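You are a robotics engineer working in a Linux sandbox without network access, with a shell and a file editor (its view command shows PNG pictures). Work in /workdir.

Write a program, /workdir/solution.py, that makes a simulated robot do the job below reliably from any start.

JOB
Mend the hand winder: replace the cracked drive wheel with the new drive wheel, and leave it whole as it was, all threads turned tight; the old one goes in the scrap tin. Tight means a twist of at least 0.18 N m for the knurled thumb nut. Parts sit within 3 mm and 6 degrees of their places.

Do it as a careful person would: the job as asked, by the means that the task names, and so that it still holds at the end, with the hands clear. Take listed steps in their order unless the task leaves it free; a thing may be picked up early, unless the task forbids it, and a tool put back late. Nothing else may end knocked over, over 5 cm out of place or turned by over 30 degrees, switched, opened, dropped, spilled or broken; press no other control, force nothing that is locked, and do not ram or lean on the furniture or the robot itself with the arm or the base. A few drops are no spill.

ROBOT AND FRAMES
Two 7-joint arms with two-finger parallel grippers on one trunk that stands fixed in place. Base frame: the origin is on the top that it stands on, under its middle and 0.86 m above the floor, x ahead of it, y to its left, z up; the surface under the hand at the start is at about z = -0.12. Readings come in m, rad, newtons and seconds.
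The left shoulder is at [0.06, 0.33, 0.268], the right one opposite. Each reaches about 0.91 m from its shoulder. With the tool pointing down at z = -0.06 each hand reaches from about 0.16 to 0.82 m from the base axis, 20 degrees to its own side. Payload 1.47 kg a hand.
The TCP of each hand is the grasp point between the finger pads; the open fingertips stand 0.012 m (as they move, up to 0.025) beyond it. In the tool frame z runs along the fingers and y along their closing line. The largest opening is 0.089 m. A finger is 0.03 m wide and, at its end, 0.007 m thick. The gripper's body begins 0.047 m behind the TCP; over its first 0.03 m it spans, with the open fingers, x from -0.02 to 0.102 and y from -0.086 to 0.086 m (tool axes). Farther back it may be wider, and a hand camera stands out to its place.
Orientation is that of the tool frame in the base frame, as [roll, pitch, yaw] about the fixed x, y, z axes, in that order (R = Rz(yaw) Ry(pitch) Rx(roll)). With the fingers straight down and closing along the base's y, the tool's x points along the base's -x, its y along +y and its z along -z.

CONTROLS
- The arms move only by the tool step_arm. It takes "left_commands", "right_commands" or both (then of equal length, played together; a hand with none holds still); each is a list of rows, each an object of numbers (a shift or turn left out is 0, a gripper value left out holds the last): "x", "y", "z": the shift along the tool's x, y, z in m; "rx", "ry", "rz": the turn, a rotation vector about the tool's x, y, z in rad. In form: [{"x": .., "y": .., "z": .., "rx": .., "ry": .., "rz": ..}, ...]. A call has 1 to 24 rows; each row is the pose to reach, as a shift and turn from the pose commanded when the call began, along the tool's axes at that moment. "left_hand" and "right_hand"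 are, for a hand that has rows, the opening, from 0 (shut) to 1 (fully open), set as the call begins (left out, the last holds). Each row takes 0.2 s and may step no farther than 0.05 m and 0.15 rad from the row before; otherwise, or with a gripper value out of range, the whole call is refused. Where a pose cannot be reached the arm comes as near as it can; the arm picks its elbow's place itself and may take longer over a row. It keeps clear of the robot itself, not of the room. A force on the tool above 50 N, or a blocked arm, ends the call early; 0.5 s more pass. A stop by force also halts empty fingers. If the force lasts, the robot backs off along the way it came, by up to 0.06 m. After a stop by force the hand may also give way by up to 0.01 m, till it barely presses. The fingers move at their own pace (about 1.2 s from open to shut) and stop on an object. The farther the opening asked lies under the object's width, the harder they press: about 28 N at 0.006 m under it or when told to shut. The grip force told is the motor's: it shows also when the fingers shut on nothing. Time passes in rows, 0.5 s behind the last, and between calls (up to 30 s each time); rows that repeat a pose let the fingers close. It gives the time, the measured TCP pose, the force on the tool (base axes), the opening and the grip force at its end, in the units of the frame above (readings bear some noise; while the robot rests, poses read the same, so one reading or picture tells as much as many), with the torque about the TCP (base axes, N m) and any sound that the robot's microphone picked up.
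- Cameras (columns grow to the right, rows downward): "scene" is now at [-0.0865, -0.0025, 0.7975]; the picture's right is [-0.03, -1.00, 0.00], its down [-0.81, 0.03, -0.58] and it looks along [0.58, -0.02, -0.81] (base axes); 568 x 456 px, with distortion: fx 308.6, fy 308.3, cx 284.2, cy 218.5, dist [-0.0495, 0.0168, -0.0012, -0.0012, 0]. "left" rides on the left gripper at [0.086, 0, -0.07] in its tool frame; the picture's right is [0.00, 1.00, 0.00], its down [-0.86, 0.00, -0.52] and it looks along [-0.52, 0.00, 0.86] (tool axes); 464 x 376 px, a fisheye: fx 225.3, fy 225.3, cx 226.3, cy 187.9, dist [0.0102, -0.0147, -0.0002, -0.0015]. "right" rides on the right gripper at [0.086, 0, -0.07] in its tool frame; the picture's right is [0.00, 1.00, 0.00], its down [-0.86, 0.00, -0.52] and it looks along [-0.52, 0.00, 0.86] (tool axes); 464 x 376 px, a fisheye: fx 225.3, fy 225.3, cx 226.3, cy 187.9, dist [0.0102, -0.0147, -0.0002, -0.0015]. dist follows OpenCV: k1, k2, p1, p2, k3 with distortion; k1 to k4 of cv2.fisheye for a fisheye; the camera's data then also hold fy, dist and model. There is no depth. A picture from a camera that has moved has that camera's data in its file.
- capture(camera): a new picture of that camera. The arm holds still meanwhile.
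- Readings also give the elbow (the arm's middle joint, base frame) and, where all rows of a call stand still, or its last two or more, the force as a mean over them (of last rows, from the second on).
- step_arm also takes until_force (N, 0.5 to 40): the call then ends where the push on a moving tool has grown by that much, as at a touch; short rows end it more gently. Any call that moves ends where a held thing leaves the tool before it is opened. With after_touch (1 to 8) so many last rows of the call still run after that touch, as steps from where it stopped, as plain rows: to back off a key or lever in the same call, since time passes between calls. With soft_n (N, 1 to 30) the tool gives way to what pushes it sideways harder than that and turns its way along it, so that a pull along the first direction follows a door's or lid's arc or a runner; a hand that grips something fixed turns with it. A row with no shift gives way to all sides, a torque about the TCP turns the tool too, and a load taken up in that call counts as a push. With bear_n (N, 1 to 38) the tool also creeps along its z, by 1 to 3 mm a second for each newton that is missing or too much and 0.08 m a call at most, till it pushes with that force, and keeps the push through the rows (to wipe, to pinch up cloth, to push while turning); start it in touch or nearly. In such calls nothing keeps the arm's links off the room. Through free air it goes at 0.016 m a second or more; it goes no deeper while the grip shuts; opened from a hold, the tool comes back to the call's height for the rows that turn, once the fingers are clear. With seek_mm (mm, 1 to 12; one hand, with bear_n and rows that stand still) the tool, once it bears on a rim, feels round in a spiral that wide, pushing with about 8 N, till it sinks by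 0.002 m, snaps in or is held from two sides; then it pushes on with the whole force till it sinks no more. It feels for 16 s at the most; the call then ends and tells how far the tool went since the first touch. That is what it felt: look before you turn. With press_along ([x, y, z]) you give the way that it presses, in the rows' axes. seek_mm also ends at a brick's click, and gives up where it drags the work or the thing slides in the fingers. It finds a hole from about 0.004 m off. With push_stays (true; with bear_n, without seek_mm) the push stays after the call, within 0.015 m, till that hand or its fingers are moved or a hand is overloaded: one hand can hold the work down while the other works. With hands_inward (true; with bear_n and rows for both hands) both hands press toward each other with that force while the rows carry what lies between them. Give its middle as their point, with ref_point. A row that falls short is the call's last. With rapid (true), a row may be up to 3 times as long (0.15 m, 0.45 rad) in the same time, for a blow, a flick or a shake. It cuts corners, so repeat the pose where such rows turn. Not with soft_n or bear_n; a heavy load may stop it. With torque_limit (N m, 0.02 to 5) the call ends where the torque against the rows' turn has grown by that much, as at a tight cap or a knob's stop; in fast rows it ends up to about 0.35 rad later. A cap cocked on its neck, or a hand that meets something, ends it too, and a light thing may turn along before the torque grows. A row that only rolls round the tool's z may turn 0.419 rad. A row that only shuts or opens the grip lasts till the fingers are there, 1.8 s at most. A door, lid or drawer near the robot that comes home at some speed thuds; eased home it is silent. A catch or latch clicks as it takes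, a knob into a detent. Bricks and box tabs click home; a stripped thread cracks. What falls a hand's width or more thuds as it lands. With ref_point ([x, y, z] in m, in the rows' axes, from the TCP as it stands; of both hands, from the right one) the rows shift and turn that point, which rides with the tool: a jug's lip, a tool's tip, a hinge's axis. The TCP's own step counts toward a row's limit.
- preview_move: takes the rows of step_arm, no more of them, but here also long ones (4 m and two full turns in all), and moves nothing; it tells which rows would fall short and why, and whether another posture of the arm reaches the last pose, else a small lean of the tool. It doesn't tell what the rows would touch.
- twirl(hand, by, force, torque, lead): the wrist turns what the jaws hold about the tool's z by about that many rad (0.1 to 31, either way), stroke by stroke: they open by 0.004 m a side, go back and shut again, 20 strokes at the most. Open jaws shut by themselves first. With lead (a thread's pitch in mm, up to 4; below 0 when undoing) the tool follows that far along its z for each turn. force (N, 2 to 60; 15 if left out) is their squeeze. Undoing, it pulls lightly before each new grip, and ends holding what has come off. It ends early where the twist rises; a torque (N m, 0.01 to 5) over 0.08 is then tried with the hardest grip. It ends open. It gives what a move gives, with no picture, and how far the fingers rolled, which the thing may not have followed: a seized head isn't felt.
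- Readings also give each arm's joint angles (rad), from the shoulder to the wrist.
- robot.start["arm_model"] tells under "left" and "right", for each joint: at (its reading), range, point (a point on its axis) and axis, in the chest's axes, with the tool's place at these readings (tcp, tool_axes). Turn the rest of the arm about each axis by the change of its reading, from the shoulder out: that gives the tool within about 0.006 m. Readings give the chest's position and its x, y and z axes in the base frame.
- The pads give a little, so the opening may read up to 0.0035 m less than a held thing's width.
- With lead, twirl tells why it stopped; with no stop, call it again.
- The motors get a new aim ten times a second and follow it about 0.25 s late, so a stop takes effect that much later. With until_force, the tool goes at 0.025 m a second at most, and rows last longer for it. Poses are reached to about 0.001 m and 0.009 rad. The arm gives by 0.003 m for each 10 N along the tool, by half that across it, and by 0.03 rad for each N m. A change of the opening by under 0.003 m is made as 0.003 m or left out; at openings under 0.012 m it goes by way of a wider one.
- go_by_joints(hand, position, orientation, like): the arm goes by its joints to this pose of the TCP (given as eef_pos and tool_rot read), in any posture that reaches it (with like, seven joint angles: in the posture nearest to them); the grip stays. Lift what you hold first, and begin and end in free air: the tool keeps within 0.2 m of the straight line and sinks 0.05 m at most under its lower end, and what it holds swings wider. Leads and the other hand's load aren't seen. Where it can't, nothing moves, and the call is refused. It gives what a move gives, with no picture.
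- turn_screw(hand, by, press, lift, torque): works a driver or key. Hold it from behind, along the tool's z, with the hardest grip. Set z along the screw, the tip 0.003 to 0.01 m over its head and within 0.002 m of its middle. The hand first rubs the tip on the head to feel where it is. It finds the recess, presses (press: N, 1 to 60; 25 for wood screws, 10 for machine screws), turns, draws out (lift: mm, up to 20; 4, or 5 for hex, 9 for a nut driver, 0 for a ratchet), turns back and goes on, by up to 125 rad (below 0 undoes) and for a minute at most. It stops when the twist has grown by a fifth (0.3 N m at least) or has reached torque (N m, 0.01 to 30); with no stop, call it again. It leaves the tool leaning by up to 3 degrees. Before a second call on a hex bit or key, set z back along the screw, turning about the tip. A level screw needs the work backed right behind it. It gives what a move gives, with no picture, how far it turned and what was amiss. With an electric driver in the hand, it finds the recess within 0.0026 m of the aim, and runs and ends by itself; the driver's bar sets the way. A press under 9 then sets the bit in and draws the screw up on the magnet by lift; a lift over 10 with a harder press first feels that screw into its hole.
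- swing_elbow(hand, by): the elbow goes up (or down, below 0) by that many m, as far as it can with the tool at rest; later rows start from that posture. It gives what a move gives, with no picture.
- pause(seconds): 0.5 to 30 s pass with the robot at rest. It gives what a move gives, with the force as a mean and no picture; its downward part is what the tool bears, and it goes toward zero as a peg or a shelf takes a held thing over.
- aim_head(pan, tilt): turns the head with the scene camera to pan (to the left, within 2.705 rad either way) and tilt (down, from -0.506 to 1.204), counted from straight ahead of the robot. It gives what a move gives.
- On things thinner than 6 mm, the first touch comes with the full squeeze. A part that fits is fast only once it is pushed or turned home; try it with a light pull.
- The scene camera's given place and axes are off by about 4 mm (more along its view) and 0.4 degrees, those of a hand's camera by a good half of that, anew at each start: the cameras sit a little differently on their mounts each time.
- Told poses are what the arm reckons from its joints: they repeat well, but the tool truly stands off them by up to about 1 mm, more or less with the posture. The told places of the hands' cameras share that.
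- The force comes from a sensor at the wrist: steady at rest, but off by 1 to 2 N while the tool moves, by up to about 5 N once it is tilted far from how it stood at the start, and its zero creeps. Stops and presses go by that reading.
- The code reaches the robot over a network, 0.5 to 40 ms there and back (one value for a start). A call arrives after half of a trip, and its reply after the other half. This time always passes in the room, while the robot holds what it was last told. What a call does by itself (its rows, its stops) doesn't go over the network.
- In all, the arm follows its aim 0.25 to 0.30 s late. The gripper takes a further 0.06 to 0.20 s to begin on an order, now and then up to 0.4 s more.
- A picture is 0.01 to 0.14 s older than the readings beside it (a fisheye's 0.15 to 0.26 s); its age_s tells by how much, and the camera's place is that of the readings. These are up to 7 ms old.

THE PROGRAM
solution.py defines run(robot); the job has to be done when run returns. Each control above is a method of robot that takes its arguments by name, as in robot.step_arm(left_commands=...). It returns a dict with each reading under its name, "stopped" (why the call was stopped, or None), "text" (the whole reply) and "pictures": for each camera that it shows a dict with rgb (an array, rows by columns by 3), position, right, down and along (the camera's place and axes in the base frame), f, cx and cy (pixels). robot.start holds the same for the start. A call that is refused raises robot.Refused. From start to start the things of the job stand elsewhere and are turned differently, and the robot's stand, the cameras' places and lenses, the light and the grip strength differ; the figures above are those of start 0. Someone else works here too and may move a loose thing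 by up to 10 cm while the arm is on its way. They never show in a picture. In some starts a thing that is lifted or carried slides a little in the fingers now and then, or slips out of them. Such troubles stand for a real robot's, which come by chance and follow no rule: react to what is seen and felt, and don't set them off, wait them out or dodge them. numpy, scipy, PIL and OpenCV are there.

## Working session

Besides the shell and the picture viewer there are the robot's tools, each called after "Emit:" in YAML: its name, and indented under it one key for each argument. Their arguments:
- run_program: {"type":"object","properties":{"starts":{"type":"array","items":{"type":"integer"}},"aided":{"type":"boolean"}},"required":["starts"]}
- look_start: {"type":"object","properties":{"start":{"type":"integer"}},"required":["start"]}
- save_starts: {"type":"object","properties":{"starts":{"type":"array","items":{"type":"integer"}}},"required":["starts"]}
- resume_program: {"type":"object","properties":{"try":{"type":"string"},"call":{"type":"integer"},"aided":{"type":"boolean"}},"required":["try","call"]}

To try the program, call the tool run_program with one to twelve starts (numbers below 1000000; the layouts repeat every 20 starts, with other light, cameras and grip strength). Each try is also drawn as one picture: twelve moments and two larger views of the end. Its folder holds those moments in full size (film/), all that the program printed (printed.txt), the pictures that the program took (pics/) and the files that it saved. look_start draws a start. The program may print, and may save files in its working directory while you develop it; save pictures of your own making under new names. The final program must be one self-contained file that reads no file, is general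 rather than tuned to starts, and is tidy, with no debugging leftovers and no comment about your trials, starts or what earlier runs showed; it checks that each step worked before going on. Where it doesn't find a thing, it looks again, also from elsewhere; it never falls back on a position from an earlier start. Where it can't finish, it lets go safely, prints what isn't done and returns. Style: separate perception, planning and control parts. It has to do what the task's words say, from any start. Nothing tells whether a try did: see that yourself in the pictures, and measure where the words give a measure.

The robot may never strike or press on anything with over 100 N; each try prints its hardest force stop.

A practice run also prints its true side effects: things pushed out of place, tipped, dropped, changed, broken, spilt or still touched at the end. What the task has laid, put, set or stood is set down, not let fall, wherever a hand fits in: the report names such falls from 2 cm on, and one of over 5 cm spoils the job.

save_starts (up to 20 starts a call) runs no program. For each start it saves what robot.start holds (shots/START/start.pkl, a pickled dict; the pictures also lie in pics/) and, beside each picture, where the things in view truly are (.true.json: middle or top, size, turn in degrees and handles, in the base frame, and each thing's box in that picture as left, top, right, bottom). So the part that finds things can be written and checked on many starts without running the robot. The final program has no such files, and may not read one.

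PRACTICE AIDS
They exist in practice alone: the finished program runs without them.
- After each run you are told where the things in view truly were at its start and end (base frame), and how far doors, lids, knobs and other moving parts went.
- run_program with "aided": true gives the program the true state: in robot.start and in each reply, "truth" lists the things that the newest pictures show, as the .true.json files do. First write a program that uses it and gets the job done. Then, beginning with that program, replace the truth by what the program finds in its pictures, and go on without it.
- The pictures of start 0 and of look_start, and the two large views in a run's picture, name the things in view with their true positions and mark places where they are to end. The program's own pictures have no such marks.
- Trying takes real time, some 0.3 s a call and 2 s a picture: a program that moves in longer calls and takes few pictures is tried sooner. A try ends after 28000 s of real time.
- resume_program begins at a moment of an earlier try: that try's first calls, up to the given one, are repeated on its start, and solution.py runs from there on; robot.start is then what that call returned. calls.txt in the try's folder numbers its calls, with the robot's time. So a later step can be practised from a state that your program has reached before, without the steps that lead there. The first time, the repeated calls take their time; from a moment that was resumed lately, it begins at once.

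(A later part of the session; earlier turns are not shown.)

```bash
cd /workdir && cat src/a_head.py src/b_shapes.py
```

```text
"""Mend the hand winder: swap its cracked drive wheel for the new one.

The winder comes apart in the reverse of its leaflet's order (core, crank, thumb nuts,
bridge plate, drive wheel) and goes together again in the leaflet's order.  The file has
five parts: shapes, perception, planning, control and the job itself.  Units are m, rad,
N and s; a pose is a 4 x 4 matrix in the base frame unless its name says otherwise.
"""
from dataclasses import dataclass, replace
from enum import Enum, auto
from functools import cache, cached_property
from itertools import product

import cv2
import numpy as np
from scipy import ndimage
from scipy.spatial.transform import Rotation

UP = np.array([0.0, 0.0, 1.0])


class Trouble(Exception):
    """A step did not work out."""


def wrap(angle):
    return (angle + np.pi) % (2 * np.pi) - np.pi


def unit(v):
    return v / np.maximum(np.linalg.norm(v, axis=-1, keepdims=True), 1e-12)


def turn(rotvec):
    return Rotation.from_rotvec(rotvec).as_matrix()


def rotvec(matrix):
    return Rotation.from_matrix(matrix).as_rotvec()


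def circle(count):
    return np.arange(count) * 2 * np.pi / count


def lattice(radius, spacing):
    """Level shifts that cover a square about the origin."""
    steps = np.arange(-round(radius / spacing), round(radius / spacing) + 1) * spacing
    return np.array([(x, y, 0.0) for x in steps for y in steps])


def best_first(scored):
    """The things of (score, thing) pairs, by falling score."""
    return [thing for _, thing in sorted(scored, key=lambda pair: -pair[0])]


def frame(position=(0, 0, 0), axes=None):
    pose = np.eye(4)
    pose[:3, 3] = position
    if axes is not None:
        pose[:3, :3] = axes
    return pose


def upright(position, yaw=0.0):
    return frame(position, turn(UP * yaw))


def inverse(pose):
    return frame(-pose[:3, :3].T @ pose[:3, 3], pose[:3, :3].T)


def apply(pose, points):
    return np.asarray(points) @ pose[:3, :3].T + pose[:3, 3]


def shifted(pose, by):
    return frame(pose[:3, 3] + by, pose[:3, :3])


def nudged(pose, step, axes):
    """The pose shifted by step[:3] and turned in place by step[3:], in another pose's axes."""
    shift, spin = step.reshape(2, 3) @ axes[:3, :3].T
    return frame(pose[:3, 3] + shift, turn(spin) @ pose[:3, :3])


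def yaw_of(pose):
    return np.arctan2(pose[1, 0], pose[0, 0])


def lean_of(pose):
    return np.arccos(np.clip(pose[2, 2], -1, 1))


def apart(a, b):
    """Level distance between two poses."""
    return np.linalg.norm(a[:2, 3] - b[:2, 3])


# ======================================================================================
# Shapes
# ======================================================================================

@dataclass
class Solid:
    """An upright prism on a rounded rectangle; with no `half` sizes it is a cylinder."""
    colour: str
    radius: float
    bottom: float
    top: float
    fillets: tuple = (0.0, 0.001)   # radii of its lower and upper edge
    at: tuple = (0.0, 0.0)
    half: tuple = None
    holes: tuple = ()               # (x, radius) of round holes on the prism's middle line
    taper: float = 0.0              # how much smaller the radius is at the top

    def outline(self):
        """Points round the prism and its holes, each with the normal of its wall."""
        straight = np.array(self.half) - self.radius if self.half else np.zeros(2)
        count = int(np.clip(self.radius / 0.0012, 4, 18)) * 4
        angles = (np.arange(count) + 0.5) * 2 * np.pi / count
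        normals = [np.c_[np.cos(angles), np.sin(angles)]]
        points = [normals[0] * self.radius + np.sign(normals[0]) * straight]
        for k in (0, 1) if self.half else ():
            n = max(2, round(straight[1 - k] / 0.0015))
            for side in (-1, 1):
                wall, run = np.eye(2)[k] * side, np.eye(2)[1 - k] * straight[1 - k]
                points.append(wall * self.half[k] + np.outer(np.linspace(-1, 1, n), run))
                normals.append(np.tile(wall, (n, 1)))
        for x, radius in self.holes:
            points.append([x, 0] + normals[0] * radius)
            normals.append(-normals[0])
        return np.vstack(points) + self.at, np.vstack(normals)

    def probes(self):
        """A few points just inside the prism, and a few a little outside it."""
        xy, wall = self.outline()
        some = np.linspace(0, len(xy) - 1, 20 if self.half else 7).astype(int)
        low, middle, high = np.linspace(self.bottom, self.top, 9)[[1, 4, 7]]
        return [np.array([(*point, z) for point in (xy + out * wall)[some] for z in levels])
                for out, levels in ((-0.002 - self.taper, (low, high)), (0.008, (middle,)))]

    def contour(self, eye, creases=False):
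        """Where the prism's surface turns away from the eye: points and outward normals.

        With `creases` also the edges between an end and a wall that both face the eye.
        """
        xy, wall = self.outline()
        facing = np.sum(wall * (eye[:2] - xy), axis=1) > 0
        wall = np.c_[wall, np.zeros(len(wall))]
        points, normals = [], []
        for z, way, fillet, inset in ((self.bottom, -1, self.fillets[0], 0),
                                      (self.top, 1, self.fillets[1], self.taper)):
            end_facing = way * (eye[2] - z) > 0
            on = (facing != end_facing) | (creases and end_facing)
            rim = np.c_[xy[on], np.full(on.sum(), z)] - inset * wall[on]
            between = wall[on] + way * UP
            out = unit(np.cross(np.cross(UP, wall[on]), rim - eye))
            out *= np.sign(np.sum(out * between, axis=1, keepdims=True))
            crease = (facing & end_facing)[on, None]
            points.append(rim + fillet * (np.where(crease, unit(between), out) - between))
            normals.append(out)
        to_eye = eye[:2] - self.at
        if not self.half and np.linalg.norm(to_eye) > 1.1 * self.radius:
            zs = np.arange(self.bottom + self.fillets[0], self.top - self.fillets[1], 0.0015)
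            radii = np.interp(zs, [self.bottom, self.top], [self.radius, self.radius - self.taper])
            for side in (-1, 1):
                a = np.arctan2(*to_eye[::-1]) + side * np.arccos(self.radius / np.linalg.norm(to_eye))
                out = np.array([np.cos(a), np.sin(a), 0])
                points.append([*self.at, 0] + np.outer(radii, out) + np.outer(zs, UP))
                normals.append(np.tile(out, (len(zs), 1)))
        return np.vstack(points), np.vstack(normals)

    def hit(self, eye, rays):
        """How far along each ray from the eye the prism begins; infinite on a miss."""
        eye = eye - [*self.at, 0]
        rays = np.where(np.abs(rays) < 1e-9, 1e-9, rays)

        def between(k, low, high):
            a, b = (low - eye[k]) / rays[:, k], (high - eye[k]) / rays[:, k]
            return np.minimum(a, b), np.maximum(a, b)

        spans = [between(2, self.bottom, self.top)]
        if self.half:
            spans += [between(k, -self.half[k], self.half[k]) for k in (0, 1)]
        else:
            level = np.sum(rays[:, :2] ** 2, axis=1)
            middle = -(rays[:, :2] @ eye[:2]) / level
            reach = middle ** 2 - (eye[:2] @ eye[:2] - self.radius ** 2) / level
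            reach = np.sign(reach) * np.sqrt(np.abs(reach))
            spans.append((middle - reach, middle + reach))
        near, far = np.max([s[0] for s in spans], axis=0), np.min([s[1] for s in spans], axis=0)
        solid = (near < far) & (near > 0)
        for x, radius in self.holes:
            ends = [eye[:2] + rays[:, :2] * t[:, None] - [x, 0] for t in (near, far)]
            solid &= np.maximum(*(np.linalg.norm(e, axis=1) for e in ends)) > radius
        return np.where(solid, near, np.inf)

    def beside(self, points):
        """How far each point lies outside the prism's footprint; below 0 inside it."""
        straight = np.array(self.half) - self.radius if self.half else 0
        outside = np.maximum(np.abs(points[..., :2] - self.at) - straight, 0)
        side = np.linalg.norm(outside, axis=-1) - self.radius
        for x, radius in self.holes:
            side = np.maximum(side, radius - np.linalg.norm(points[..., :2] - [x, 0], axis=-1))
        return side

    def distance(self, points):
        """How far each point lies outside the prism; below 0 inside it."""
        side, end = self.beside(points), np.maximum(points[..., 2] - self.top, self.bottom - points[..., 2])
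        return np.hypot(np.maximum(side, 0), np.maximum(end, 0)) + np.minimum(np.maximum(side, end), 0)


AXLE, POST = 0.0288, 0.09     # from the winder's middle; its x points to the flywheel

BASE = [Solid("blue", 0.004, 0, 0.016, (0.005, 0.0038), half=(0.1075, 0.0499)),
        *[Solid("blue", 0.008, 0.016, 0.040, at=(x, 0)) for x in (-POST, POST)],
        *[Solid("grey", 0.003, 0.040, 0.057, at=(x, 0)) for x in (-POST, POST)],
        Solid("grey", 0.0108, 0.016, 0.018, (0, 0), (-AXLE, 0)),
        Solid("grey", 0.004, 0.018, 0.045, (0, 0.002), (-AXLE, 0)),
        Solid("grey", 0.0379, 0.030, 0.032, (0.001, 0.001), (AXLE, 0)),
        Solid("grey", 0.0078, 0.032, 0.065, (0, 0.003), (AXLE, 0))]
SHAFT = [Solid("brass", 0.012, 0.014, 0.0145, (0, 0)), Solid("brass", 0.0081, 0.0145, 0.052, (0, 0.004))]
OLD_WHEEL = [Solid("dark", 0.019, 0, 0.014, (0.002, 0.002)), *SHAFT]
NEW_WHEEL = [Solid("red", 0.019, 0, 0.014, (0.002, 0.002)), *SHAFT]
PLATE = [Solid("cream", 0.012, 0, 0.008, (0, 0), half=(0.105, 0.022),
               holes=((-POST, 0.0041), (-AXLE, 0.0091), (AXLE, 0.0091), (POST, 0.0041)))]
NUT = [Solid("brass", 0.0132, 0.004, 0.016, (0.002, 0.002)), Solid("brass", 0.008, 0, 0.004, (0, 0))]
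CRANK = [Solid("dark", 0.0269, 0, 0.014, (0.002, 0.0032)), Solid("dark", 0.012, 0.014, 0.020),
         Solid("brown", 0.0057, 0.014, 0.038, (0, 0.0026), (0.0207, 0))]
CORE = [Solid("brass", 0.0219, 0, 0.0037, (0.0005, 0.0005)),
        Solid("brass", 0.0152, 0.0037, 0.062, (0, 0.0028), taper=0.0026)]
TIN_RIM = [Solid("grey", 0.012, 0.026, 0.028, (0, 0), half=(0.054, 0.054))]    # by which it is known
TIN = [Solid("grey", 0.012, 0, 0.004, half=(0.054, 0.054)),
       *[Solid("grey", 0.001, 0, 0.028, at=(x, 0), half=(0.001, 0.05)) for x in (-0.053, 0.053)],
       *[Solid("grey", 0.001, 0, 0.028, at=(0, y), half=(0.05, 0.001)) for y in (-0.053, 0.053)]]
BOARD_HALF, BOARD_THICK = np.array([0.32, 0.16]), 0.008
BOARD = [Solid("grey", 0.002, -0.0001, 0, (0, 0), half=(0.3125, 0.1525))]    # inside its red border


class State(Enum):
    SEATED = auto()      # on its place on the winder
    LOOSE = auto()       # standing by itself, or held
    FALLEN = auto()      # lying so that it has to be stood up before it can be used
    LOST = auto()
    SCRAPPED = auto()


@dataclass(eq=False)
class Part:
    """A part of the winder: how it is made and taken, and where it is now."""
    name: str
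    solids: list
    seat: np.ndarray           # its pose in the winder's frame
    width: float               # between the fingers
    tips: float                # how far above its foot the fingertips take it
    rim: float                 # how far above its seat it meets what it goes on
    slim: bool = False         # it can be taken with a leaning hand
    pull: float = 10           # the most that it may take to draw it off
    keeps_turn: bool = True    # it has to go back turned as it was
    state: State = State.SEATED
    pose: np.ndarray = None
    in_hand: np.ndarray = None    # its pose in the tool's frame while it is held
    looks: np.ndarray = None      # the same as the hand's camera alone makes it out
    missed: tuple = ()            # tool poses that have failed to pick it up since it fell

    @property
    def seated(self):
        return self.state is State.SEATED

    @cached_property
    def trunk(self):
        """Its main solid, by which it is held."""
        return max(self.solids, key=lambda s: s.radius * (s.top - s.bottom) ** 2)

    @property
    def middle(self):
        return UP * (self.trunk.bottom + self.trunk.top) / 2

    @cached_property
    def corners(self):
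        """Points round the lower and upper edges of its solids."""
        return np.array([(x, y, z) for s in self.solids for x, y in s.outline()[0][::4]
                         for z in (s.bottom, s.top)])

    @cached_property
    def skin(self):
        """Points all over its solids."""
        points = []
        for s in self.solids:
            levels = np.linspace(s.bottom, s.top, int((s.top - s.bottom) / 0.004) + 2)
            points += [(x, y, z) for x, y in s.outline()[0][::2] for z in levels]
            grid = lattice(max(s.half or [s.radius]), 0.005) + [*s.at, 0]
            points += [(x, y, z) for x, y, _ in grid[s.beside(grid) < 0] for z in (s.bottom, s.top)]
        return np.array(points)

    def on_seat(self):
        """Its solids in the winder's frame."""
        x, y, z = self.seat[:3, 3]
        return [replace(s, bottom=s.bottom + z, top=s.top + z, at=(s.at[0] + x, s.at[1] + y))
                for s in self.solids]


def winder_parts():
    drive = dict(seat=frame((-AXLE, 0, 0.018)), width=0.016, tips=0.025, rim=0.027, slim=True,
                 keeps_turn=False)
    nut = dict(solids=NUT, width=0.026, tips=0.003, rim=0.009, pull=7, keeps_turn=False)
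    return dict(
        core=Part("winding core", CORE, frame((-AXLE, 0, 0.050)), 0.029, 0.024, 0.020, slim=True),
        crank=Part("hand crank", CRANK, frame((AXLE, 0, 0.050)), 0.054, 0.002, 0.015, pull=22),
        nut_a=Part("thumb nut by the crank", seat=frame((POST, 0, 0.048)), **nut),
        nut_b=Part("thumb nut by the core", seat=frame((-POST, 0, 0.048)), **nut),
        plate=Part("bridge plate", PLATE, frame((0, 0, 0.040)), 0.044, 0.001, 0.030),
        old=Part("cracked drive wheel", OLD_WHEEL, **drive),
        new=Part("new drive wheel", NEW_WHEEL, state=State.LOST, **drive))


def fingertip(gap):
    """How far the fingertips stand beyond the TCP at this opening."""
    return np.interp(gap, [0, 0.026, 0.044, 0.054, 0.07, 0.089],
                     [0.0243, 0.0248, 0.0234, 0.022, 0.0185, 0.012])


def finger_solids(gap):
    """Both fingers in the tool's frame: the thin ends, the thicker middles, the linkages."""
    tip = fingertip(gap)
    return [Solid("dark", 0.001, back, front, at=(0, side * (gap + thick - 0.002) / 2),
                  half=(0.016, thick / 2))
            for side in (-1, 1)
            for thick, back, front in ((0.010, tip - 0.02, tip + 0.001),
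                                       (0.017, tip - 0.04, tip - 0.016), (0.05, -0.07, tip - 0.038))]
```

```bash
cd /workdir && cat src/g_plan.py src/h_arm.py
```

```text
# ======================================================================================
# Planning
# ======================================================================================

FINGERS_DOWN = np.diag([1.0, -1.0, -1.0])
WRIST = 0.247          # from the TCP back to the wrist
ROOM_A_SIDE = 0.010    # between an open finger and the part


def hand_down(position, yaw, pitch=0.0):
    """A tool pose with its camera toward `yaw`; `pitch` lifts the camera's side."""
    return frame(position, turn(UP * yaw) @ FINGERS_DOWN @ turn([0, pitch, 0]))


def plumb(tool):
    return hand_down(tool[:3, 3], yaw_of(tool))


def opening(width):
    return width + 2 * ROOM_A_SIDE


def wrist_from(shoulder, tool):
    return tool[:3, 3] - WRIST * tool[:3, 2] - shoulder


def bearing(shoulder, tool):
    out = wrist_from(shoulder, tool)
    return np.arctan2(out[1], out[0])


def roll_at(shoulder, tool):
    """How far the hand's camera is turned from straight away from the shoulder."""
    return wrap(yaw_of(tool) - bearing(shoulder, tool))


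def strain(shoulder, tool):
    """How awkward a tool pose is for the arm; infinite if it is out of reach."""
    out = wrist_from(shoulder, tool)
    distance, roll = np.linalg.norm(out[:2]), abs(roll_at(shoulder, tool))
    stretch = np.hypot(distance - 0.076, out[2])
    if stretch > 0.635 or distance < 0.19 or roll > 2.6:
        return np.inf
    lean = np.arccos(np.clip(-tool[2, 2], -1, 1))
    return (4 * ramp(stretch, 0.56, 0.635) ** 2 + 4 * ramp(distance, 0.3, 0.19) ** 2
            + 0.6 * (roll / 2.6) ** 4 + 3 * lean)


@cache
def hand_points(gap):
    """Points all over the fingers, the hand's body and the wrist, in the tool's frame."""
    boxes = [(s.at, s.half, s.bottom, s.top, 0.006 if s.half[1] < 0.01 else 0.012) for s in finger_solids(gap)]
    boxes += [((0.041, 0), (0.061, 0.086), -0.1, -0.047, 0.014), ((0, 0), (0.05, 0.05), -0.29, -0.1, 0.025)]
    points = []
    for at, half, back, front, spacing in boxes:
        spans = [(at[0] - half[0], at[0] + half[0]), (at[1] - half[1], at[1] + half[1]), (back, front)]
        points += product(*(np.linspace(a, b, int((b - a) / spacing) + 2) for a, b in spans))
    return np.array(points)


def crowding(bench, obstacles, tool, gap):
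    """How near the hand comes to things, or to what may stand beyond the board."""
    points = hand_points(gap)
    hand, nearest = apply(tool, points), 1.0
    for body in obstacles:
        local = apply(inverse(body.pose), hand[hand[:, 2] < body.top + 0.005])
        for solid in body.solids:
            beside, above = np.maximum(solid.beside(local), 0), np.maximum(local[:, 2] - solid.top, 0)
            nearest = np.hypot(beside, 4 * above).min(initial=nearest)
    if nearest < 0.003:
        return np.inf
    leeway = 0.5 * (hand[:, 2] - bench.level) * (points[:, 2] <= -0.1)
    return 5 * ramp(nearest, 0.015, 0) ** 2 + 15 * max(np.max(bench.off_board(hand) - leeway), 0)


def grips(part):
    """Tool poses, in the part's frame, in which the fingers can take it."""
    reach = fingertip(part.width) - 0.01
    for yaw in circle(2 if part.solids is PLATE else 24):
        for pitch in (0, 0.2, 0.4, 0.6) if part.slim else (0,):
            pads = hand_down((0, 0, part.tips + 0.01), yaw, pitch)
            yield shifted(pads, -reach * pads[:3, 2])


def hand_cost(bench, shoulder, obstacles, tool, gap):
    cost = strain(shoulder, tool)
    return cost + crowding(bench, obstacles, tool, gap) if np.isfinite(cost) else cost


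def seat_poses(bench, part, shoulder=None):
    """The poses in which a part may go on; a held nut goes on with the wrist wound back."""
    seat = bench.winder @ part.seat
    poses = [seat] if part.keeps_turn else turned(seat, circle(24))
    if part.solids is NUT and shoulder is not None:
        return [pose for pose in poses if 2.0 < roll_at(shoulder, pose @ inverse(part.in_hand)) < 2.6]
    return poses


def tin_poses(bench):
    return turned(shifted(bench.tin, TIN[0].top * UP), circle(24))


def best_pose(bench, shoulder, part, grip, poses):
    """Of several poses for a held part, the easiest for the hand: (cost, pose)."""
    obstacles = bench.bodies(part)
    costs = [hand_cost(bench, shoulder, obstacles, pose @ grip, opening(part.width))
             + 0.1 * abs(np.sin(yaw_of(pose @ grip) - yaw_of(bench.winder))) for pose in poses]
    return min(costs), poses[int(np.argmin(costs))]


def best_grip(bench, shoulder, part, targets=()):
    """The easiest grip that suits a part where it is and at one of its targets: (cost, grip)."""
    options = sorted(((best_pose(bench, shoulder, part, grip, [part.pose])[0], k, grip)
                      for k, grip in enumerate(grips(part))), key=lambda option: option[:2])
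    best = np.inf, None
    for cost, _, grip in options:
        if cost < best[0]:
            cost += best_pose(bench, shoulder, part, grip, targets)[0] if targets else 0
            best = (cost, grip) if cost < best[0] else best
    return best


def free_spot(bench, shoulder, part, grip, stances, reserved=(), side=np.zeros(3)):
    """A pose on the board for a part held in this grip, in one of the stances; or None.

    With a `side`, it lies that way from the winder.
    """
    obstacles = bench.bodies(part) + list(reserved)
    places = apply(bench.board, lattice(BOARD_HALF[0], 0.02))
    places = places[(bench.off_board(places) < -0.03) & ((places - bench.winder[:3, 3]) @ side >= 0)]
    places[:, 2] = bench.level
    options = []
    for k, stance in enumerate(stances):
        points = apply(stance, part.corners[::2]) + places[:, None]
        room = np.min([body.beside(points) for body in obstacles], axis=(0, 2))
        inside = -bench.off_board(points).max(axis=1)
        for place, a, b in zip(places, room, inside):
            if a > 0.02 and b > 0.012:
                pose = shifted(stance, place)
                cost = (4 * ramp(a, 0.055, 0.02) ** 2 + ramp(b, 0.04, 0.012) + 0.2 * (k > 0)
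                        + 2 * apart(pose, bench.winder))
                options.append((cost + strain(shoulder, pose @ grip), cost, pose))
    best = np.inf, None
    for least, cost, pose in sorted(options, key=lambda option: option[0]):
        if least < best[0]:
            cost += hand_cost(bench, shoulder, obstacles, pose @ grip, opening(part.width))
            best = (cost, pose) if cost < best[0] else best
    return best[1]


def parking_spot(bench, shoulder, part):
    """A free spot for a held part that leaves room for the long plate, while that is still on."""
    stances = turned(upright((0, 0, 0), yaw_of(bench.winder)), circle(4))
    plate, reserved = bench.parts["plate"], []
    if plate.seated and not bench.parts["new"].seated:
        grip = min(grips(plate), key=lambda grip: strain(shoulder, plate.pose @ grip))
        reserved = [free_spot(bench, shoulder, plate, grip, stances)]
    return free_spot(bench, shoulder, part, inverse(part.in_hand), stances,
                     [Body(PLATE, pose) for pose in reserved if pose is not None])


# How the hand may lean to stand a part up, as pitch and sideways tilt, and what each lean costs.
LEANS = [*product(np.linspace(-0.42, 1.2, 28), [0]), *product((0, 0.2, 0.4), (-0.5, -0.25, 0.25, 0.5))]
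LEAN_AXES = np.array([FINGERS_DOWN @ turn([0, pitch, 0]) @ turn([tilt, 0, 0]) for pitch, tilt in LEANS])
LEAN_COSTS = np.array([4.5 * max(pitch - 0.6, 0) ** 2 + 0.1 * abs(pitch) + 2 * abs(tilt) for pitch, tilt in LEANS])


def righting_costs(grip):
    """The cost of each of the hand's leans, with how far from upright it leaves a part held so."""
    askew = np.arccos(np.clip(LEAN_AXES[:, 2] @ grip[2, :3], -1, 1))
    return LEAN_COSTS + 6 * askew ** 2 + 4 * ramp(askew, 0.4, 0.56)    # beyond this a tall part falls over


def righting_spot(bench, shoulder, part):
    """Where to let go of a part that is held askew: the hand leans over its end of the board."""
    grip = inverse(part.in_hand)
    own_end = bench.board[:3, 0] * np.sign(bench.board[1, 0] * shoulder[1])
    for k in np.argsort(righting_costs(grip)):
        far_over = LEANS[k][0] > 0.5
        stances = [frame(axes=turn(yaw * UP) @ LEAN_AXES[k]) @ part.in_hand
                   for yaw in np.arctan2(-own_end[1], -own_end[0]) + circle(1 if far_over else 4)]
        stances = [shifted(pose, -apply(pose, part.corners)[:, 2].min() * UP) for pose in stances]
        spot = free_spot(bench, shoulder, part, grip, stances, side=own_end * far_over)
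        if spot is not None:
            return spot
    return None


def pinches(part):
    """Where the fingers can pinch a part, in its frame: (middle, closing line, width)."""
    length = max(s.top for s in part.solids if s.at == (0, 0))
    if part.solids is PLATE:
        along, across, _ = np.eye(3)
        up = part.pose[2, :3]
        level = unit(np.cross(up, along))
        ways = [(0, across, part.width), (-0.014 * across, UP, length), (0.014 * across, UP, length),
                (-abs(up[1]) * part.width / 2 * up, level, np.abs(level) @ [0, part.width, length])]
        return [(part.middle + x * along + off, side * line, width)
                for x in np.linspace(-0.075, 0.075, 11) for off, line, width in ways for side in (-1, 1)]
    return [*[(part.middle, [np.cos(a), np.sin(a), 0], part.width) for a in circle(24)],
            *[(UP * length / 2, UP * way, length) for way in (-1, 1)]]


def rescue_grips(part):
    """Ways of taking a part that lies anyhow: (cost, tool pose, width, opening)."""
    for middle, line, width in pinches(part):
        point, line = apply(part.pose, middle), part.pose[:3, :3] @ line
        if abs(line[2]) > 0.72:
            continue
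        down = unit(line[2] * line - UP)
        for pitch, aside, depth in product(np.linspace(-0.42, 0.42, 7), (0, -0.005, 0.005, -0.01, 0.01),
                                           (0.011, 0.006, 0.002, -0.001)):
            axes = np.column_stack([np.cross(line, down), line, down]) @ turn([0, pitch, 0])
            tool = frame(point - axes @ [aside, 0, fingertip(width) - depth], axes)
            grip = inverse(part.pose) @ tool
            overlap = depth + abs(grip[2, 2]) * min(part.trunk.top - part.middle[2], 0.012)
            if overlap > 0.0035:
                cost = (2 * ramp(overlap, 0.009, 0.003) + 40 * abs(aside) + 20 * abs(middle[0])
                        + righting_costs(grip).min() + 4 * sum(alike(tool, pose) for pose in part.missed))
                yield cost, tool, width, width + 0.016
                yield cost + 0.75, tool, width, width + 0.006


def alike(a, b):
    """How alike two tool poses are, from 0 to 1."""
    return ramp(np.linalg.norm(a[:3, 3] - b[:3, 3]) + 0.02 * np.linalg.norm(a[:3, :3] - b[:3, :3]), 0.02, 0.005)


def best_rescue(bench, shoulder, part):
    """The best of the rescue grips for which the hand has room: (cost, (tool pose, width, opening))."""
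    obstacles, itself = bench.bodies(part), Body(part.solids, part.pose)
    best = np.inf, None
    for cost, tool, width, gap in sorted(rescue_grips(part), key=lambda option: option[0]):
        if cost + strain(shoulder, tool) < best[0]:
            hand = apply(tool, hand_points(width + 0.008))
            room = itself.distance(hand).min()
            if room > 0 and np.all(hand[:, 2] > bench.floor(hand)):
                cost += 3 * ramp(room, 0.003, 0) + hand_cost(bench, shoulder, obstacles, tool, gap)
                best = (cost, (tool, width, gap)) if cost < best[0] else best
    return best


def best_push(bench, shoulder, part):
    """How to push a part that is too hemmed in for a grip: (cost, (tool pose behind it, shift))."""
    obstacles, itself = bench.bodies(part), Body(part.solids, part.pose)
    points, middle = apply(part.pose, part.skin), apply(part.pose, part.middle)

    def hindrance(shift):
        swept = points + np.linspace(0.25, 1, 4)[:, None, None] * shift
        bump = max(0, *(-body.distance(swept).min() for body in obstacles))
        room = np.min([body.beside(swept[-1]) for body in obstacles], axis=0)
        beyond = max(0, bench.off_board(swept[-1]).max() + 0.01)
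        return 500 * bump + 20 * np.mean(ramp(room, 0.05, 0)) + 200 * beyond

    options = []
    for angle in yaw_of(part.pose) + circle(16):
        way, across, _ = turn(angle * UP).T
        lane = points[np.abs((points - middle) @ across) < 0.015]
        along = (lane - middle) @ way
        height = lane[along < along.min() + 0.004, 2].min() + 0.002 + fingertip(0)
        cost, length = min((hindrance(length * way), length) for length in (0.03, 0.06, 0.09))
        for lead, side in product((0.016, 0.024), (-1, 1)):
            tool = hand_down([*(middle + (along.min() - lead) * way)[:2], height], angle + side * np.pi / 2)
            shift = (lead - 0.008 + length) * way
            if itself.distance(apply(tool, hand_points(0))).min() > 0.003:
                effort = max(hand_cost(bench, shoulder, obstacles, shifted(tool, t * shift), 0) for t in (0, 0.5, 1))
                options.append((cost + effort + 4 * sum(alike(tool, pose) for pose in part.missed), (tool, shift)))
    return min([(np.inf, None), *options], key=lambda option: option[0])


def insertion_trials(part):
    """Shifts and turns off the seen place of a seat, in tool axes, in the order to try them."""
    shifts = [(0, 0), (-1.3, 0), (1.3, 0), (0, -1.3), (0, 1.3), (-1.5, -1.5), (1.5, 1.5), (-1.5, 1.5), (1.5, -1.5)]
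    trials = [np.array([x, y, 0, 0, 0, 0]) * 0.001 for x, y in shifts]
    if part.solids is PLATE:
        trials[3:3] = [np.array([0, 0, 0, 0, 0, yaw]) for yaw in (0.012, -0.012)]
    return trials


def crank_presses(crank):
    """Tool poses with the shut fingertips on the crank's hub, a little away from its knob."""
    return [crank.pose @ hand_down((-0.005, 0, CRANK[1].top + fingertip(0)), yaw) for yaw in circle(2)]


def safe_height(bench, tool, held=None):
    """The TCP's height at which the hand, and what it holds, passes over all things."""
    below = -np.min(hand_points(0.04) @ tool[2, :3])
    if held is not None:
        foot = apply(tool @ held.in_hand, held.corners)[:, 2].min()
        below = max(below, tool[2, 3] - foot)
    return max(body.top for body in bench.bodies(held)) + 0.012 + below


def turning_place(bench, start, end):
    """A place on the board, between two poses, over which the hand can swing round."""
    middle = apply(inverse(bench.board), (start[:3, 3] + end[:3, 3]) / 2)
    return apply(bench.board, [*np.clip(middle[:2], 0.12 - BOARD_HALF, BOARD_HALF - 0.12), 0])


def carried_to(shoulder, tool, place):
    """The tool's pose at another place, with the wrist rolled and bent as before."""
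    moved = frame(place, tool[:3, :3])
    return turned(moved, [bearing(shoulder, moved) - bearing(shoulder, tool)])[0]


def straight(start, end, step, swing):
    """Rows from one pose to another; `swing` tells which way round the vertical they turn."""
    rest = rotvec(start[:3, :3].T @ turn(-swing * UP) @ end[:3, :3])
    shift = end[:3, 3] - start[:3, 3]
    count = int(max(np.linalg.norm(shift) / step, (abs(swing) + np.linalg.norm(rest)) / 0.14)) + 1
    return [frame(start[:3, 3] + shift * t, turn(swing * t * UP) @ start[:3, :3] @ turn(rest * t))
            for t in np.arange(1, count + 1) / count]


# ======================================================================================
# Control
# ======================================================================================

FULL_GAP = 0.0888
FULL_ROLL = 2.95       # how far the wrist rolls either way


class Arm:
    """One arm with its gripper and its camera."""

    def __init__(self, robot, readings, side):
        self.robot, self.readings, self.side = robot, readings, side
        model = robot.start["arm_model"][side]
        self.shoulder = np.add(model["point"][1], robot.start["chest position"])
        self.roll_sign = np.sign(model["axis"][6][2])
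        self.mount = None    # the error of the camera's mount, once it is known
        self.held = None     # the part that it carries
        self.pinch = 0.0     # the opening at which the fingers last closed on something
        self.snaps = 0       # how often something was heard to snap home

    def reading(self, name):
        return np.array(self.readings[f"{self.side}_{name}"])

    @property
    def pose(self):
        return frame(self.reading("eef_pos"), Rotation.from_euler("xyz", self.reading("tool_rot")).as_matrix())

    @property
    def gap(self):
        return self.reading("finger_gap")

    @property
    def load(self):
        return -self.reading("contact_force")[2]

    @property
    def roll(self):
        return self.roll_sign * self.reading("joint angles")[6]

    def step(self, rows, gap=None, **options):
        """Play rows of shifts and turns; True if they ended at the force or twist asked."""
        options[f"{self.side}_commands"] = [dict(zip(("x", "y", "z", "rx", "ry", "rz"), map(float, row)))
                                            for row in rows]
        if gap is not None:
            options[f"{self.side}_hand"] = float(min(gap / FULL_GAP, 1))
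        self.readings.update(self.robot.step_arm(**options))
        self.snaps += "snap" in self.readings["text"].partition("heard")[2]
        part, stopped = self.held, self.readings["stopped"]
        if part:
            part.pose = self.pose @ part.in_hand
            if self.gap < self.pinch / 2 or "left the tool" in (stopped or ""):
                self.held, part.state = None, State.LOST
                raise Trouble(f"the {part.name} slipped out of the fingers")
        if stopped and "asked" not in stopped:
            raise Trouble(stopped)
        return bool(stopped)

    def move(self, goal, step=0.04, gap=None, **options):
        """Go straight to a pose, swinging the way round that the wrist allows."""
        start = self.pose
        sweep = wrap(bearing(self.shoulder, goal) - bearing(self.shoulder, start))
        swing = wrap(self.roll + yaw_of(goal) - yaw_of(start) - sweep) - self.roll + sweep
        poses = straight(start, goal, step, swing)
        for first in range(0, len(poses), 24):
            rows = [inverse(self.pose) @ pose for pose in poses[first:first + 24]]
            if self.step([[*row[:3, 3], *rotvec(row[:3, :3])] for row in rows], gap, **options):
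                return True
        return False

    def feel(self, goal, force=5):
        """Go gently to a pose; True if something stops the hand on the way."""
        distance = np.linalg.norm(goal[:3, 3] - self.pose[:3, 3])
        return self.move(goal, max(distance / 20, 0.002), until_force=force)

    def spin(self, angle, rise=0.0, **options):
        """Roll the hand anticlockwise as seen from above, rising as it goes."""
        count = int(abs(angle) / 0.41) + 1
        return self.step(np.outer(np.arange(1, count + 1) / count, (0, 0, -rise, 0, 0, -angle)), **options)

    def open(self, gap):
        self.held = None
        self.step([np.zeros(6)], gap)

    def shut(self):
        self.step([np.zeros(6)], 0)

    def shut_on(self, part, width=None):
        self.shut()
        self.pinch = self.gap
        if abs(self.gap - (width or part.width)) > 0.004:
            raise Trouble(f"the fingers did not close on the {part.name}")

    def tighten(self, torque):
        """Turn a gripped nut on, by a turn at most; True if it took the twist.  It ends open."""
        self.readings.update(self.robot.twirl(hand=self.side, by=6, force=30, torque=torque, lead=1))
        return "torque asked" in (self.readings["stopped"] or "")

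    def raise_elbow(self):
        """Bring the elbow back up if it has swung to one side, where it would hang low."""
        out = unit(np.cross(UP, wrist_from(self.shoulder, self.pose)))
        if abs((self.reading("elbow") - self.shoulder) @ out) > 0.08:
            self.readings.update(self.robot.swing_elbow(hand=self.side, by=0.2))

    def look(self):
        self.step([np.zeros(6)])
        view = View(self.robot.capture(camera=self.side)["pictures"][self.side], self.pose, self.gap)
        return view if self.mount is None else view.remount(self.mount)
```

```bash
cd /workdir && cat src/i_job.py
```

```text
# ======================================================================================
# The job
# ======================================================================================

CRUISE = 0.36          # above the board; clears the leaflet that stands beside it
LEAD = 0.001 / (2 * np.pi)    # how far a nut rises for each rad that it is undone
ON_THREAD = 0.006      # how far above its seat a nut comes off its thread
HOME = 0.003           # a part that is seen higher than this above its seat is not home
TIGHT = 0.28           # the twist aimed at, with a margin over the 0.18 N m asked


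def at_height(pose, z, way=UP):
    return shifted(pose, way * (z - pose[2, 3]) / way[2])


class Job:
    def __init__(self, robot):
        self.robot, self.bench = robot, Bench()
        readings = dict(robot.start)
        self.arms = [Arm(robot, readings, side) for side in ("left", "right")]
        self.arm = None    # the one at work; the other rests aside
        self.cruise = max(arm.pose[2, 3] for arm in self.arms) + 0.1

    def steps(self):
        core, crank, nut_a, nut_b, plate, old, new = self.bench.parts.values()
        return [("find the winder and the things beside it", self.survey, None),
                *[(f"take off the {p.name}", self.take_off, p) for p in (core, crank, nut_a, nut_b, plate)],
                (f"put the {old.name} in the scrap tin", self.scrap, old),
                *[(f"put on the {p.name}", self.put_on, p) for p in (new, plate, nut_a, nut_b, crank, core)]]

    # ---- getting about

    def rest(self, arm):
        """Lift an arm and draw it aside, out of the head's view of the board."""
        if arm is self.arm and self.bench.board is not None:
            place = turning_place(self.bench, arm.pose, frame(arm.shoulder))
            self.go_over(hand_down(place, bearing(arm.shoulder, hand_down(place, 0))))
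        arm.move(at_height(arm.pose, self.cruise), gap=FULL_GAP)
        aside = arm.shoulder + [0.3, 0.15 * np.sign(arm.shoulder[1]), 0]
        arm.move(at_height(hand_down(aside, 0), self.cruise))
        arm.raise_elbow()
        self.arm = None

    def use(self, arm):
        """Bring an arm in over the board, and the other one out of its way."""
        if arm is not self.arm:
            if self.arm:
                self.rest(self.arm)
            place = turning_place(self.bench, arm.pose, arm.pose)
            tool = hand_down(place, bearing(arm.shoulder, hand_down(place, 0)))
            arm.move(at_height(tool, self.cruise))
            self.arm = arm
            arm.raise_elbow()
            self.go_over(tool)
        if arm.mount is None:
            self.calibrate()

    def go_over(self, tool, way=UP, gap=None):
        """Bring the hand, passing over all things, to where it can come down to a pose."""
        arm, ends = self.arm, [self.arm.pose, tool]
        swings = abs(roll_at(arm.shoulder, tool) - arm.roll) > 0.6
        passed = ends + [plumb(pose) for pose in ends if swings]
        height = max(tool[2, 3], *(safe_height(self.bench, pose, arm.held) for pose in passed))
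        if arm.pose[2, 3] < height - 0.003:
            arm.move(at_height(arm.pose, height))
        if swings:
            place = [*turning_place(self.bench, *ends)[:2], height]
            for pose in ends:
                arm.move(carried_to(arm.shoulder, plumb(pose), place))
        arm.move(at_height(tool, height, way), gap=gap)
        arm.raise_elbow()

    def rise(self):
        arm = self.arm
        arm.move(at_height(arm.pose, max(arm.pose[2, 3], safe_height(self.bench, arm.pose, arm.held))))

    def choose_arm(self, plan):
        """Bring in the arm for whose shoulder `plan` gives the least cost; gives its grip, or None."""
        options = [(plan(arm.shoulder), arm) for arm in self.arms]
        (_, grip), arm = min(options, key=lambda option: option[0][0] + 0.6 * (option[1] is not self.arm))
        if grip is not None:
            self.use(arm)
        return grip

    def nearest_arm(self, pose):
        return min(self.arms, key=lambda arm: apart(frame(arm.shoulder), pose) - 0.1 * (arm is self.arm))

    # ---- looking

    def head_view(self, at=None):
        if at is not None:
            way = at - self.robot.start["pictures"]["scene"]["position"]
            self.robot.aim_head(pan=float(np.arctan2(way[1], way[0])),
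                                tilt=float(min(np.arctan2(-way[2], np.hypot(*way[:2])), 1.2)))
        return View(self.robot.capture(camera="scene")["pictures"]["scene"])

    def survey(self, _):
        bench = self.bench
        for arm in self.arms:
            self.rest(arm)
        if not any(bench.spot_winder(self.head_view(np.array([x, y, 0])))
                   for x, y in ((0.45, 0), (0.4, 0.35), (0.4, -0.35), (0.75, 0))):
            raise Trouble("the winder is not in sight")
        overview = self.head_view(bench.winder[:3, 3])
        self.cruise = bench.level + CRUISE
        arm = self.arm = self.nearest_arm(bench.winder)
        self.touch_winder()
        if not bench.see_layout(overview):
            raise Trouble("the board or the tin is not in sight")
        self.use(arm)
        self.tidy()

    def touch_winder(self):
        """Find the winder from near by, and its exact height by a touch on the core."""
        arm, bench = self.arm, self.bench
        core = bench.parts["core"]
        yaw = min(yaw_of(bench.winder) + circle(2),
                  key=lambda yaw: strain(arm.shoulder, hand_down(bench.winder[:3, 3], yaw)))
        arm.move(at_height(hand_down(bench.winder[:3, 3], yaw), self.cruise))
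        arm.raise_elbow()
        for height in (0.25, 0.18):
            arm.move(hand_down(bench.winder[:3, 3] + height * UP, yaw))
            if not bench.range_winder(arm.look()):
                raise Trouble("the hand's camera does not show the winder")
        touch = hand_down(core.pose[:3, 3] + (core.corners[:, 2].max() + fingertip(0)) * UP, yaw)
        arm.move(shifted(touch, 0.03 * UP))
        arm.shut()
        if not arm.feel(shifted(touch, -0.015 * UP), 2.5):
            raise Trouble("the winder is not where it was seen")
        bench.move_winder(shifted(bench.winder, (arm.pose[2, 3] - touch[2, 3]) * UP))
        self.cruise = bench.level + CRUISE
        arm.move(shifted(arm.pose, 0.02 * UP))

    def look_round(self, at):
        """Pictures from four sides of the board about a pose."""
        arm = self.arm
        place = turning_place(self.bench, at, at)
        out = (place - arm.shoulder) * [1, 1, 0]
        place += LOOKING * UP - unit(out) * max(np.linalg.norm(out) - 0.66, 0)
        self.go_over(hand_down(place, np.arctan2(out[1], out[0])), gap=None if arm.held else FULL_GAP)
        views = []
        for roll in (-2.4, -0.8, 0.8, 2.4):
            arm.spin(roll - arm.roll)
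            views.append(arm.look())
        arm.spin(-arm.roll)
        return views

    def calibrate(self):
        """Measure how the camera sits on the hand, by looking at the winder from all sides."""
        mount = np.zeros(6)
        if not self.bench.fit_winder(self.look_round(self.bench.winder), mount):
            raise Trouble("the hand's camera does not show the winder")
        self.arm.mount = mount

    def find(self, part):
        """Look at a part that the hand stands over; gives how far it stands above its seat."""
        bench, view = self.bench, self.arm.look()
        if not part.seated:
            if not bench.see_part(view, part):
                part.state = State.LOST
                raise Trouble(f"the {part.name} is not where it was")
            return None
        if not bench.see_winder(view):
            raise Trouble("the winder is not where it was")
        return bench.height_over_seat(view, part)

    # ---- handling

    def take(self, part, targets=()):
        """Grip a part where it is and lift it clear."""
        for _ in range(4):
            grip = self.choose_arm(lambda shoulder: best_grip(self.bench, shoulder, part, targets))
            if grip is None:
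                if not part.seated:
                    part.state = State.FALLEN
                raise Trouble(f"no hand can take the {part.name} where it is")
            expected = part.pose
            self.go_over(expected @ grip, expected[:3, 2], opening(part.width))
            raised = self.find(part)
            if np.abs(apply(part.pose, part.corners) - apply(expected, part.corners)).max() < 0.012:
                break
        else:
            raise Trouble(f"the {part.name} does not stay in one place")
        if raised is not None and raised > HOME:
            part.pose = shifted(part.pose, raised * UP)
        arm, axis = self.arm, part.pose[:3, 2]
        tool = part.pose @ grip
        arm.move(at_height(tool, arm.pose[2, 3], axis))
        if arm.feel(shifted(tool, 0.006 * axis)) or arm.feel(tool):
            raise Trouble(f"the fingers met something on their way to the {part.name}")
        arm.shut_on(part)
        part.in_hand = inverse(arm.pose) @ part.pose
        part.in_hand[1, 3] = 0
        if part.seated and part.solids is NUT:
            self.unscrew(part)
        self.bench.see_grip(arm.look(), part)
        self.lift(part, (part.rim + 0.003) * axis)

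    def lift(self, part, by):
        """Draw a gripped part gently off what it sits on."""
        arm = self.arm
        start, arm.held = arm.pose, part
        if arm.feel(shifted(start, by), part.pull) or arm.load > 8:
            arm.feel(start)
            arm.held = None
            raise Trouble(f"the {part.name} does not come free")
        part.state = State.LOOSE

    def check_grip(self, view):
        part = self.arm.held
        if not self.bench.see_slide(view, part):
            raise Trouble(f"the {part.name} has shifted in the fingers")

    def let_go(self):
        self.arm.open(opening(self.arm.gap))
        self.rise()

    def set_down(self, pose):
        """Lower the held part, which is right above a pose, till it stands there."""
        arm, part = self.arm, self.arm.held
        tool = pose @ inverse(part.in_hand)
        touched = arm.feel(shifted(tool, 0.005 * UP)) or arm.feel(shifted(tool, -0.006 * UP), 3)
        if not touched or part.pose[2, 3] > pose[2, 3] + 0.004:
            raise Trouble(f"the {part.name} did not come to stand where it should")
        part.pose = at_height(part.pose, pose[2, 3])
        self.let_go()

    def park(self):
        """Stand the held part on a free place of the board."""
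        arm, bench, part = self.arm, self.bench, self.arm.held
        spot = parking_spot(bench, arm.shoulder, part)
        if spot is None:
            raise Trouble(f"there is no room for the {part.name}")
        self.go_over(spot @ inverse(part.in_hand))
        self.check_grip(arm.look())
        self.set_down(spot)
        self.find(part)

    def take_off(self, part):
        if part.seated:
            self.take(part)
            self.park()

    def peek(self, targets, see):
        """Hold the part beside its target so that both show; gives the target as seen."""
        arm, part = self.arm, self.arm.held
        aside = frame((0, 0.045, 0) if part.solids is PLATE else (-0.04, 0, 0))
        for _ in range(4):
            poses = targets()
            cost, expected = best_pose(self.bench, arm.shoulder, part, inverse(part.in_hand), poses)
            if not np.isfinite(cost):
                raise Trouble(f"the hand cannot bring the {part.name} to its place")
            self.go_over(expected @ inverse(part.in_hand) @ aside)
            view = arm.look()
            self.check_grip(view)
            if not see(view):
                raise Trouble(f"the place of the {part.name} is not in sight")
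            target = min(targets(), key=lambda pose: abs(wrap(yaw_of(pose) - yaw_of(expected))))
            if apart(target, expected) < 0.012 and abs(wrap(yaw_of(target) - yaw_of(expected))) < 0.15:
                self.go_over(target @ inverse(part.in_hand))
                return target
        raise Trouble(f"the place of the {part.name} keeps moving")

    def scrap(self, part):
        bench = self.bench
        if part.state is not State.SCRAPPED:
            self.take(part, tin_poses(bench))
            self.set_down(self.peek(lambda: tin_poses(bench), bench.see_tin))
            part.state = State.SCRAPPED

    def put_on(self, part):
        bench = self.bench
        self.take_off(part)
        self.take(part, seat_poses(bench, part))
        seat = self.peek(lambda: seat_poses(bench, part, self.arm.shoulder), bench.see_winder)
        snaps = self.arm.snaps
        self.insert(part, seat)
        part.seat = inverse(bench.winder) @ seat
        part.state = State.SEATED
        if part.solids is NUT:
            self.screw_on(part)
        self.let_go()
        if part.solids is CRANK:
            self.press_home(part)
            if self.arm.snaps == snaps:
                raise Trouble(f"the {part.name} did not snap home")
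        raised = self.find(part)
        if raised is None or raised > HOME:
            raise Trouble(f"the {part.name} is not seen to sit on its place")

    def insert(self, part, seat):
        """Lower a held part over its shaft or studs, feeling round if it meets their tops."""
        arm = self.arm
        nut = part.solids is NUT
        home = ON_THREAD + 0.0015 if nut else 0.0025
        for miss in insertion_trials(part):
            tool = nudged(seat, miss, arm.pose) @ inverse(part.in_hand)
            for over in (0.008, 0.0045, 0.0015):
                arm.feel(shifted(tool, (part.rim + over) * UP))
            arm.feel(shifted(tool, -0.005 * UP), 3 if nut else 9)
            if part.pose[2, 3] - seat[2, 3] < home:
                return
            arm.feel(shifted(tool, (part.rim + 0.008) * UP), 15)
            self.check_grip(arm.look())
        raise Trouble(f"the {part.name} does not go on")

    def press_home(self, crank):
        """Push on the crank's hub with shut fingers."""
        arm = self.arm
        tool = min(crank_presses(crank), key=lambda tool: abs(roll_at(arm.shoulder, tool) - arm.roll))
        self.go_over(tool)
        arm.shut()
        arm.feel(shifted(tool, 0.005 * UP))
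        arm.feel(shifted(tool, -0.016 * UP), 30)
        arm.feel(shifted(tool, 0.02 * UP), 10)
        self.go_over(tool, gap=FULL_GAP)

    # ---- the thumb nuts

    def nut_height(self, nut):
        """How far above its seat the hand is set to hold a nut."""
        return (self.arm.pose @ nut.in_hand - self.bench.winder @ nut.seat)[2, 3]

    def stroke(self, roll, **options):
        """Turn a gripped nut till the wrist has this roll, following its thread."""
        angle = roll - self.arm.roll
        return self.arm.spin(angle, LEAD * angle, **options)

    def regrip(self, nut, roll):
        """Let go of a nut on its stud, roll the wrist back and take the nut again."""
        arm, height = self.arm, self.nut_height(nut)
        arm.open(nut.width + 0.008)
        arm.spin(roll - arm.roll, np.clip(height, 0, ON_THREAD) - height)
        arm.shut_on(nut)

    def unscrew(self, nut):
        """Undo a gripped nut till a light pull shows that it is off its thread."""
        arm = self.arm
        for _ in range(14):
            self.stroke(FULL_ROLL)
            if self.nut_height(nut) > ON_THREAD - 0.0008:
                if not arm.move(shifted(arm.pose, 0.004 * UP), 0.001, until_force=3):
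                    return
            self.regrip(nut, -FULL_ROLL)
        raise Trouble(f"the {nut.name} does not come off")

    def screw_on(self, nut):
        """Run a nut that is held on its stud down the thread, and tighten it."""
        arm = self.arm
        arm.step([(0, 0, 0.001, 0, 0, 0)])
        for _ in range(14):
            if self.stroke(-FULL_ROLL, torque_limit=0.08) and arm.tighten(TIGHT):
                return
            self.regrip(nut, FULL_ROLL)
        raise Trouble(f"the {nut.name} does not get tight")

    # ---- when something has gone wrong

    def recover(self):
        """Get the hand free, see what lies where, and stand up whatever has fallen."""
        if self.arm and self.bench.tin is not None:
            self.free_hand()
            self.check_round(self.arm, self.arm.pose)
            if self.arm.held:
                self.stand_up()
            self.tidy()

    def free_hand(self):
        arm = self.arm
        if arm.held is None or arm.held.seated:
            arm.open(arm.gap + 0.015)
        self.rise()

    def check_round(self, arm, at):
        self.use(arm)
        self.bench.see_round(self.look_round(at), arm.held)

    def tidy(self):
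        """Stand up all fallen parts, the uppermost first."""
        for _ in range(8):
            self.search_board()
            fallen = self.bench.parts_in(State.FALLEN)
            if not fallen:
                return
            self.rescue(max(fallen, key=lambda part: Body(part.solids, part.pose).top))
        raise Trouble("the fallen parts cannot be stood up")

    def search_board(self):
        """Look round over the board, the nearest stretch first, till no part is lost."""
        places = [self.bench.board @ frame((x, 0, 0)) for x in (-0.2, 0, 0.2)]
        places.sort(key=lambda place: apart(place, self.arm.pose))
        while lost := self.bench.parts_in(State.LOST):
            if not places:
                raise Trouble(f"the {lost[0].name} is not in sight")
            place = places.pop(0)
            self.check_round(self.nearest_arm(place), place)

    def rescue(self, part):
        """Pick up a fallen part as it lies, and stand it up."""
        grip = self.choose_arm(lambda shoulder: best_rescue(self.bench, shoulder, part))
        if grip is None:
            self.push(part)
            return
        arm, (tool, width, gap) = self.arm, grip
        part.missed += (tool,)
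        self.go_over(tool, -tool[:3, 2], gap)
        touched = arm.feel(shifted(tool, -0.006 * tool[:3, 2])) or arm.feel(tool)
        if touched and arm.pose[2, 3] > tool[2, 3] + 0.003:
            raise Trouble(f"the fingers met something on their way to the {part.name}")
        arm.shut_on(part, width)
        part.in_hand = inverse(arm.pose) @ part.pose
        self.lift(part, 0.03 * UP)
        part.missed = ()
        self.stand_up()

    def push(self, part):
        """Push a part with shut fingers to where there is room for a grip."""
        plan = self.choose_arm(lambda shoulder: best_push(self.bench, shoulder, part))
        if plan is None:
            raise Trouble(f"no hand can get at the {part.name} as it lies")
        arm, (tool, shift) = self.arm, plan
        part.missed += (tool,)
        self.go_over(tool)
        arm.shut()
        if not (arm.feel(shifted(tool, 0.006 * UP)) or arm.feel(tool)):
            arm.feel(shifted(tool, shift), 4)
            arm.feel(shifted(arm.pose, -0.008 * unit(shift)))
        self.rise()
        self.look_again(part)

    def look_again(self, part):
        part.state = State.LOST
        self.check_round(self.arm, part.pose)

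    def put_aside(self):
        """Set the held part on the board, as nearly upright as the hand can turn it."""
        arm, part = self.arm, self.arm.held
        spot = righting_spot(self.bench, arm.shoulder, part)
        if spot is None:
            raise Trouble(f"there is no room for the {part.name}")
        tool = spot @ inverse(part.in_hand)
        self.go_over(tool)
        if not arm.feel(shifted(tool, 0.008 * UP)):
            arm.feel(shifted(tool, -0.02 * UP), 3)
        self.let_go()

    def stand_up(self):
        part = self.arm.held
        self.put_aside()
        self.look_again(part)

    def withdraw(self):
        """End with empty hands, clear of the work."""
        if self.arm:
            self.free_hand()
            if self.arm.held:
                self.put_aside()
            self.rest(self.arm)


def run(robot):
    job = Job(robot)
    steps = job.steps()
    failures = 0
    while steps and failures < 8:
        what, action, part = steps[0]
        try:
            if failures:
                job.recover()
            action(part)
            steps, failures = steps[1:], 0
        except (Trouble, robot.Refused) as trouble:
            print(f"Trouble as I tried to {what}: {trouble}")
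            failures += 1
    try:
        job.withdraw()
    except (Trouble, robot.Refused) as trouble:
        print(f"The hand could not be cleared: {trouble}")
    print("Not done: " + "; ".join(step[0] for step in steps) if steps else "The winder is mended.")
```

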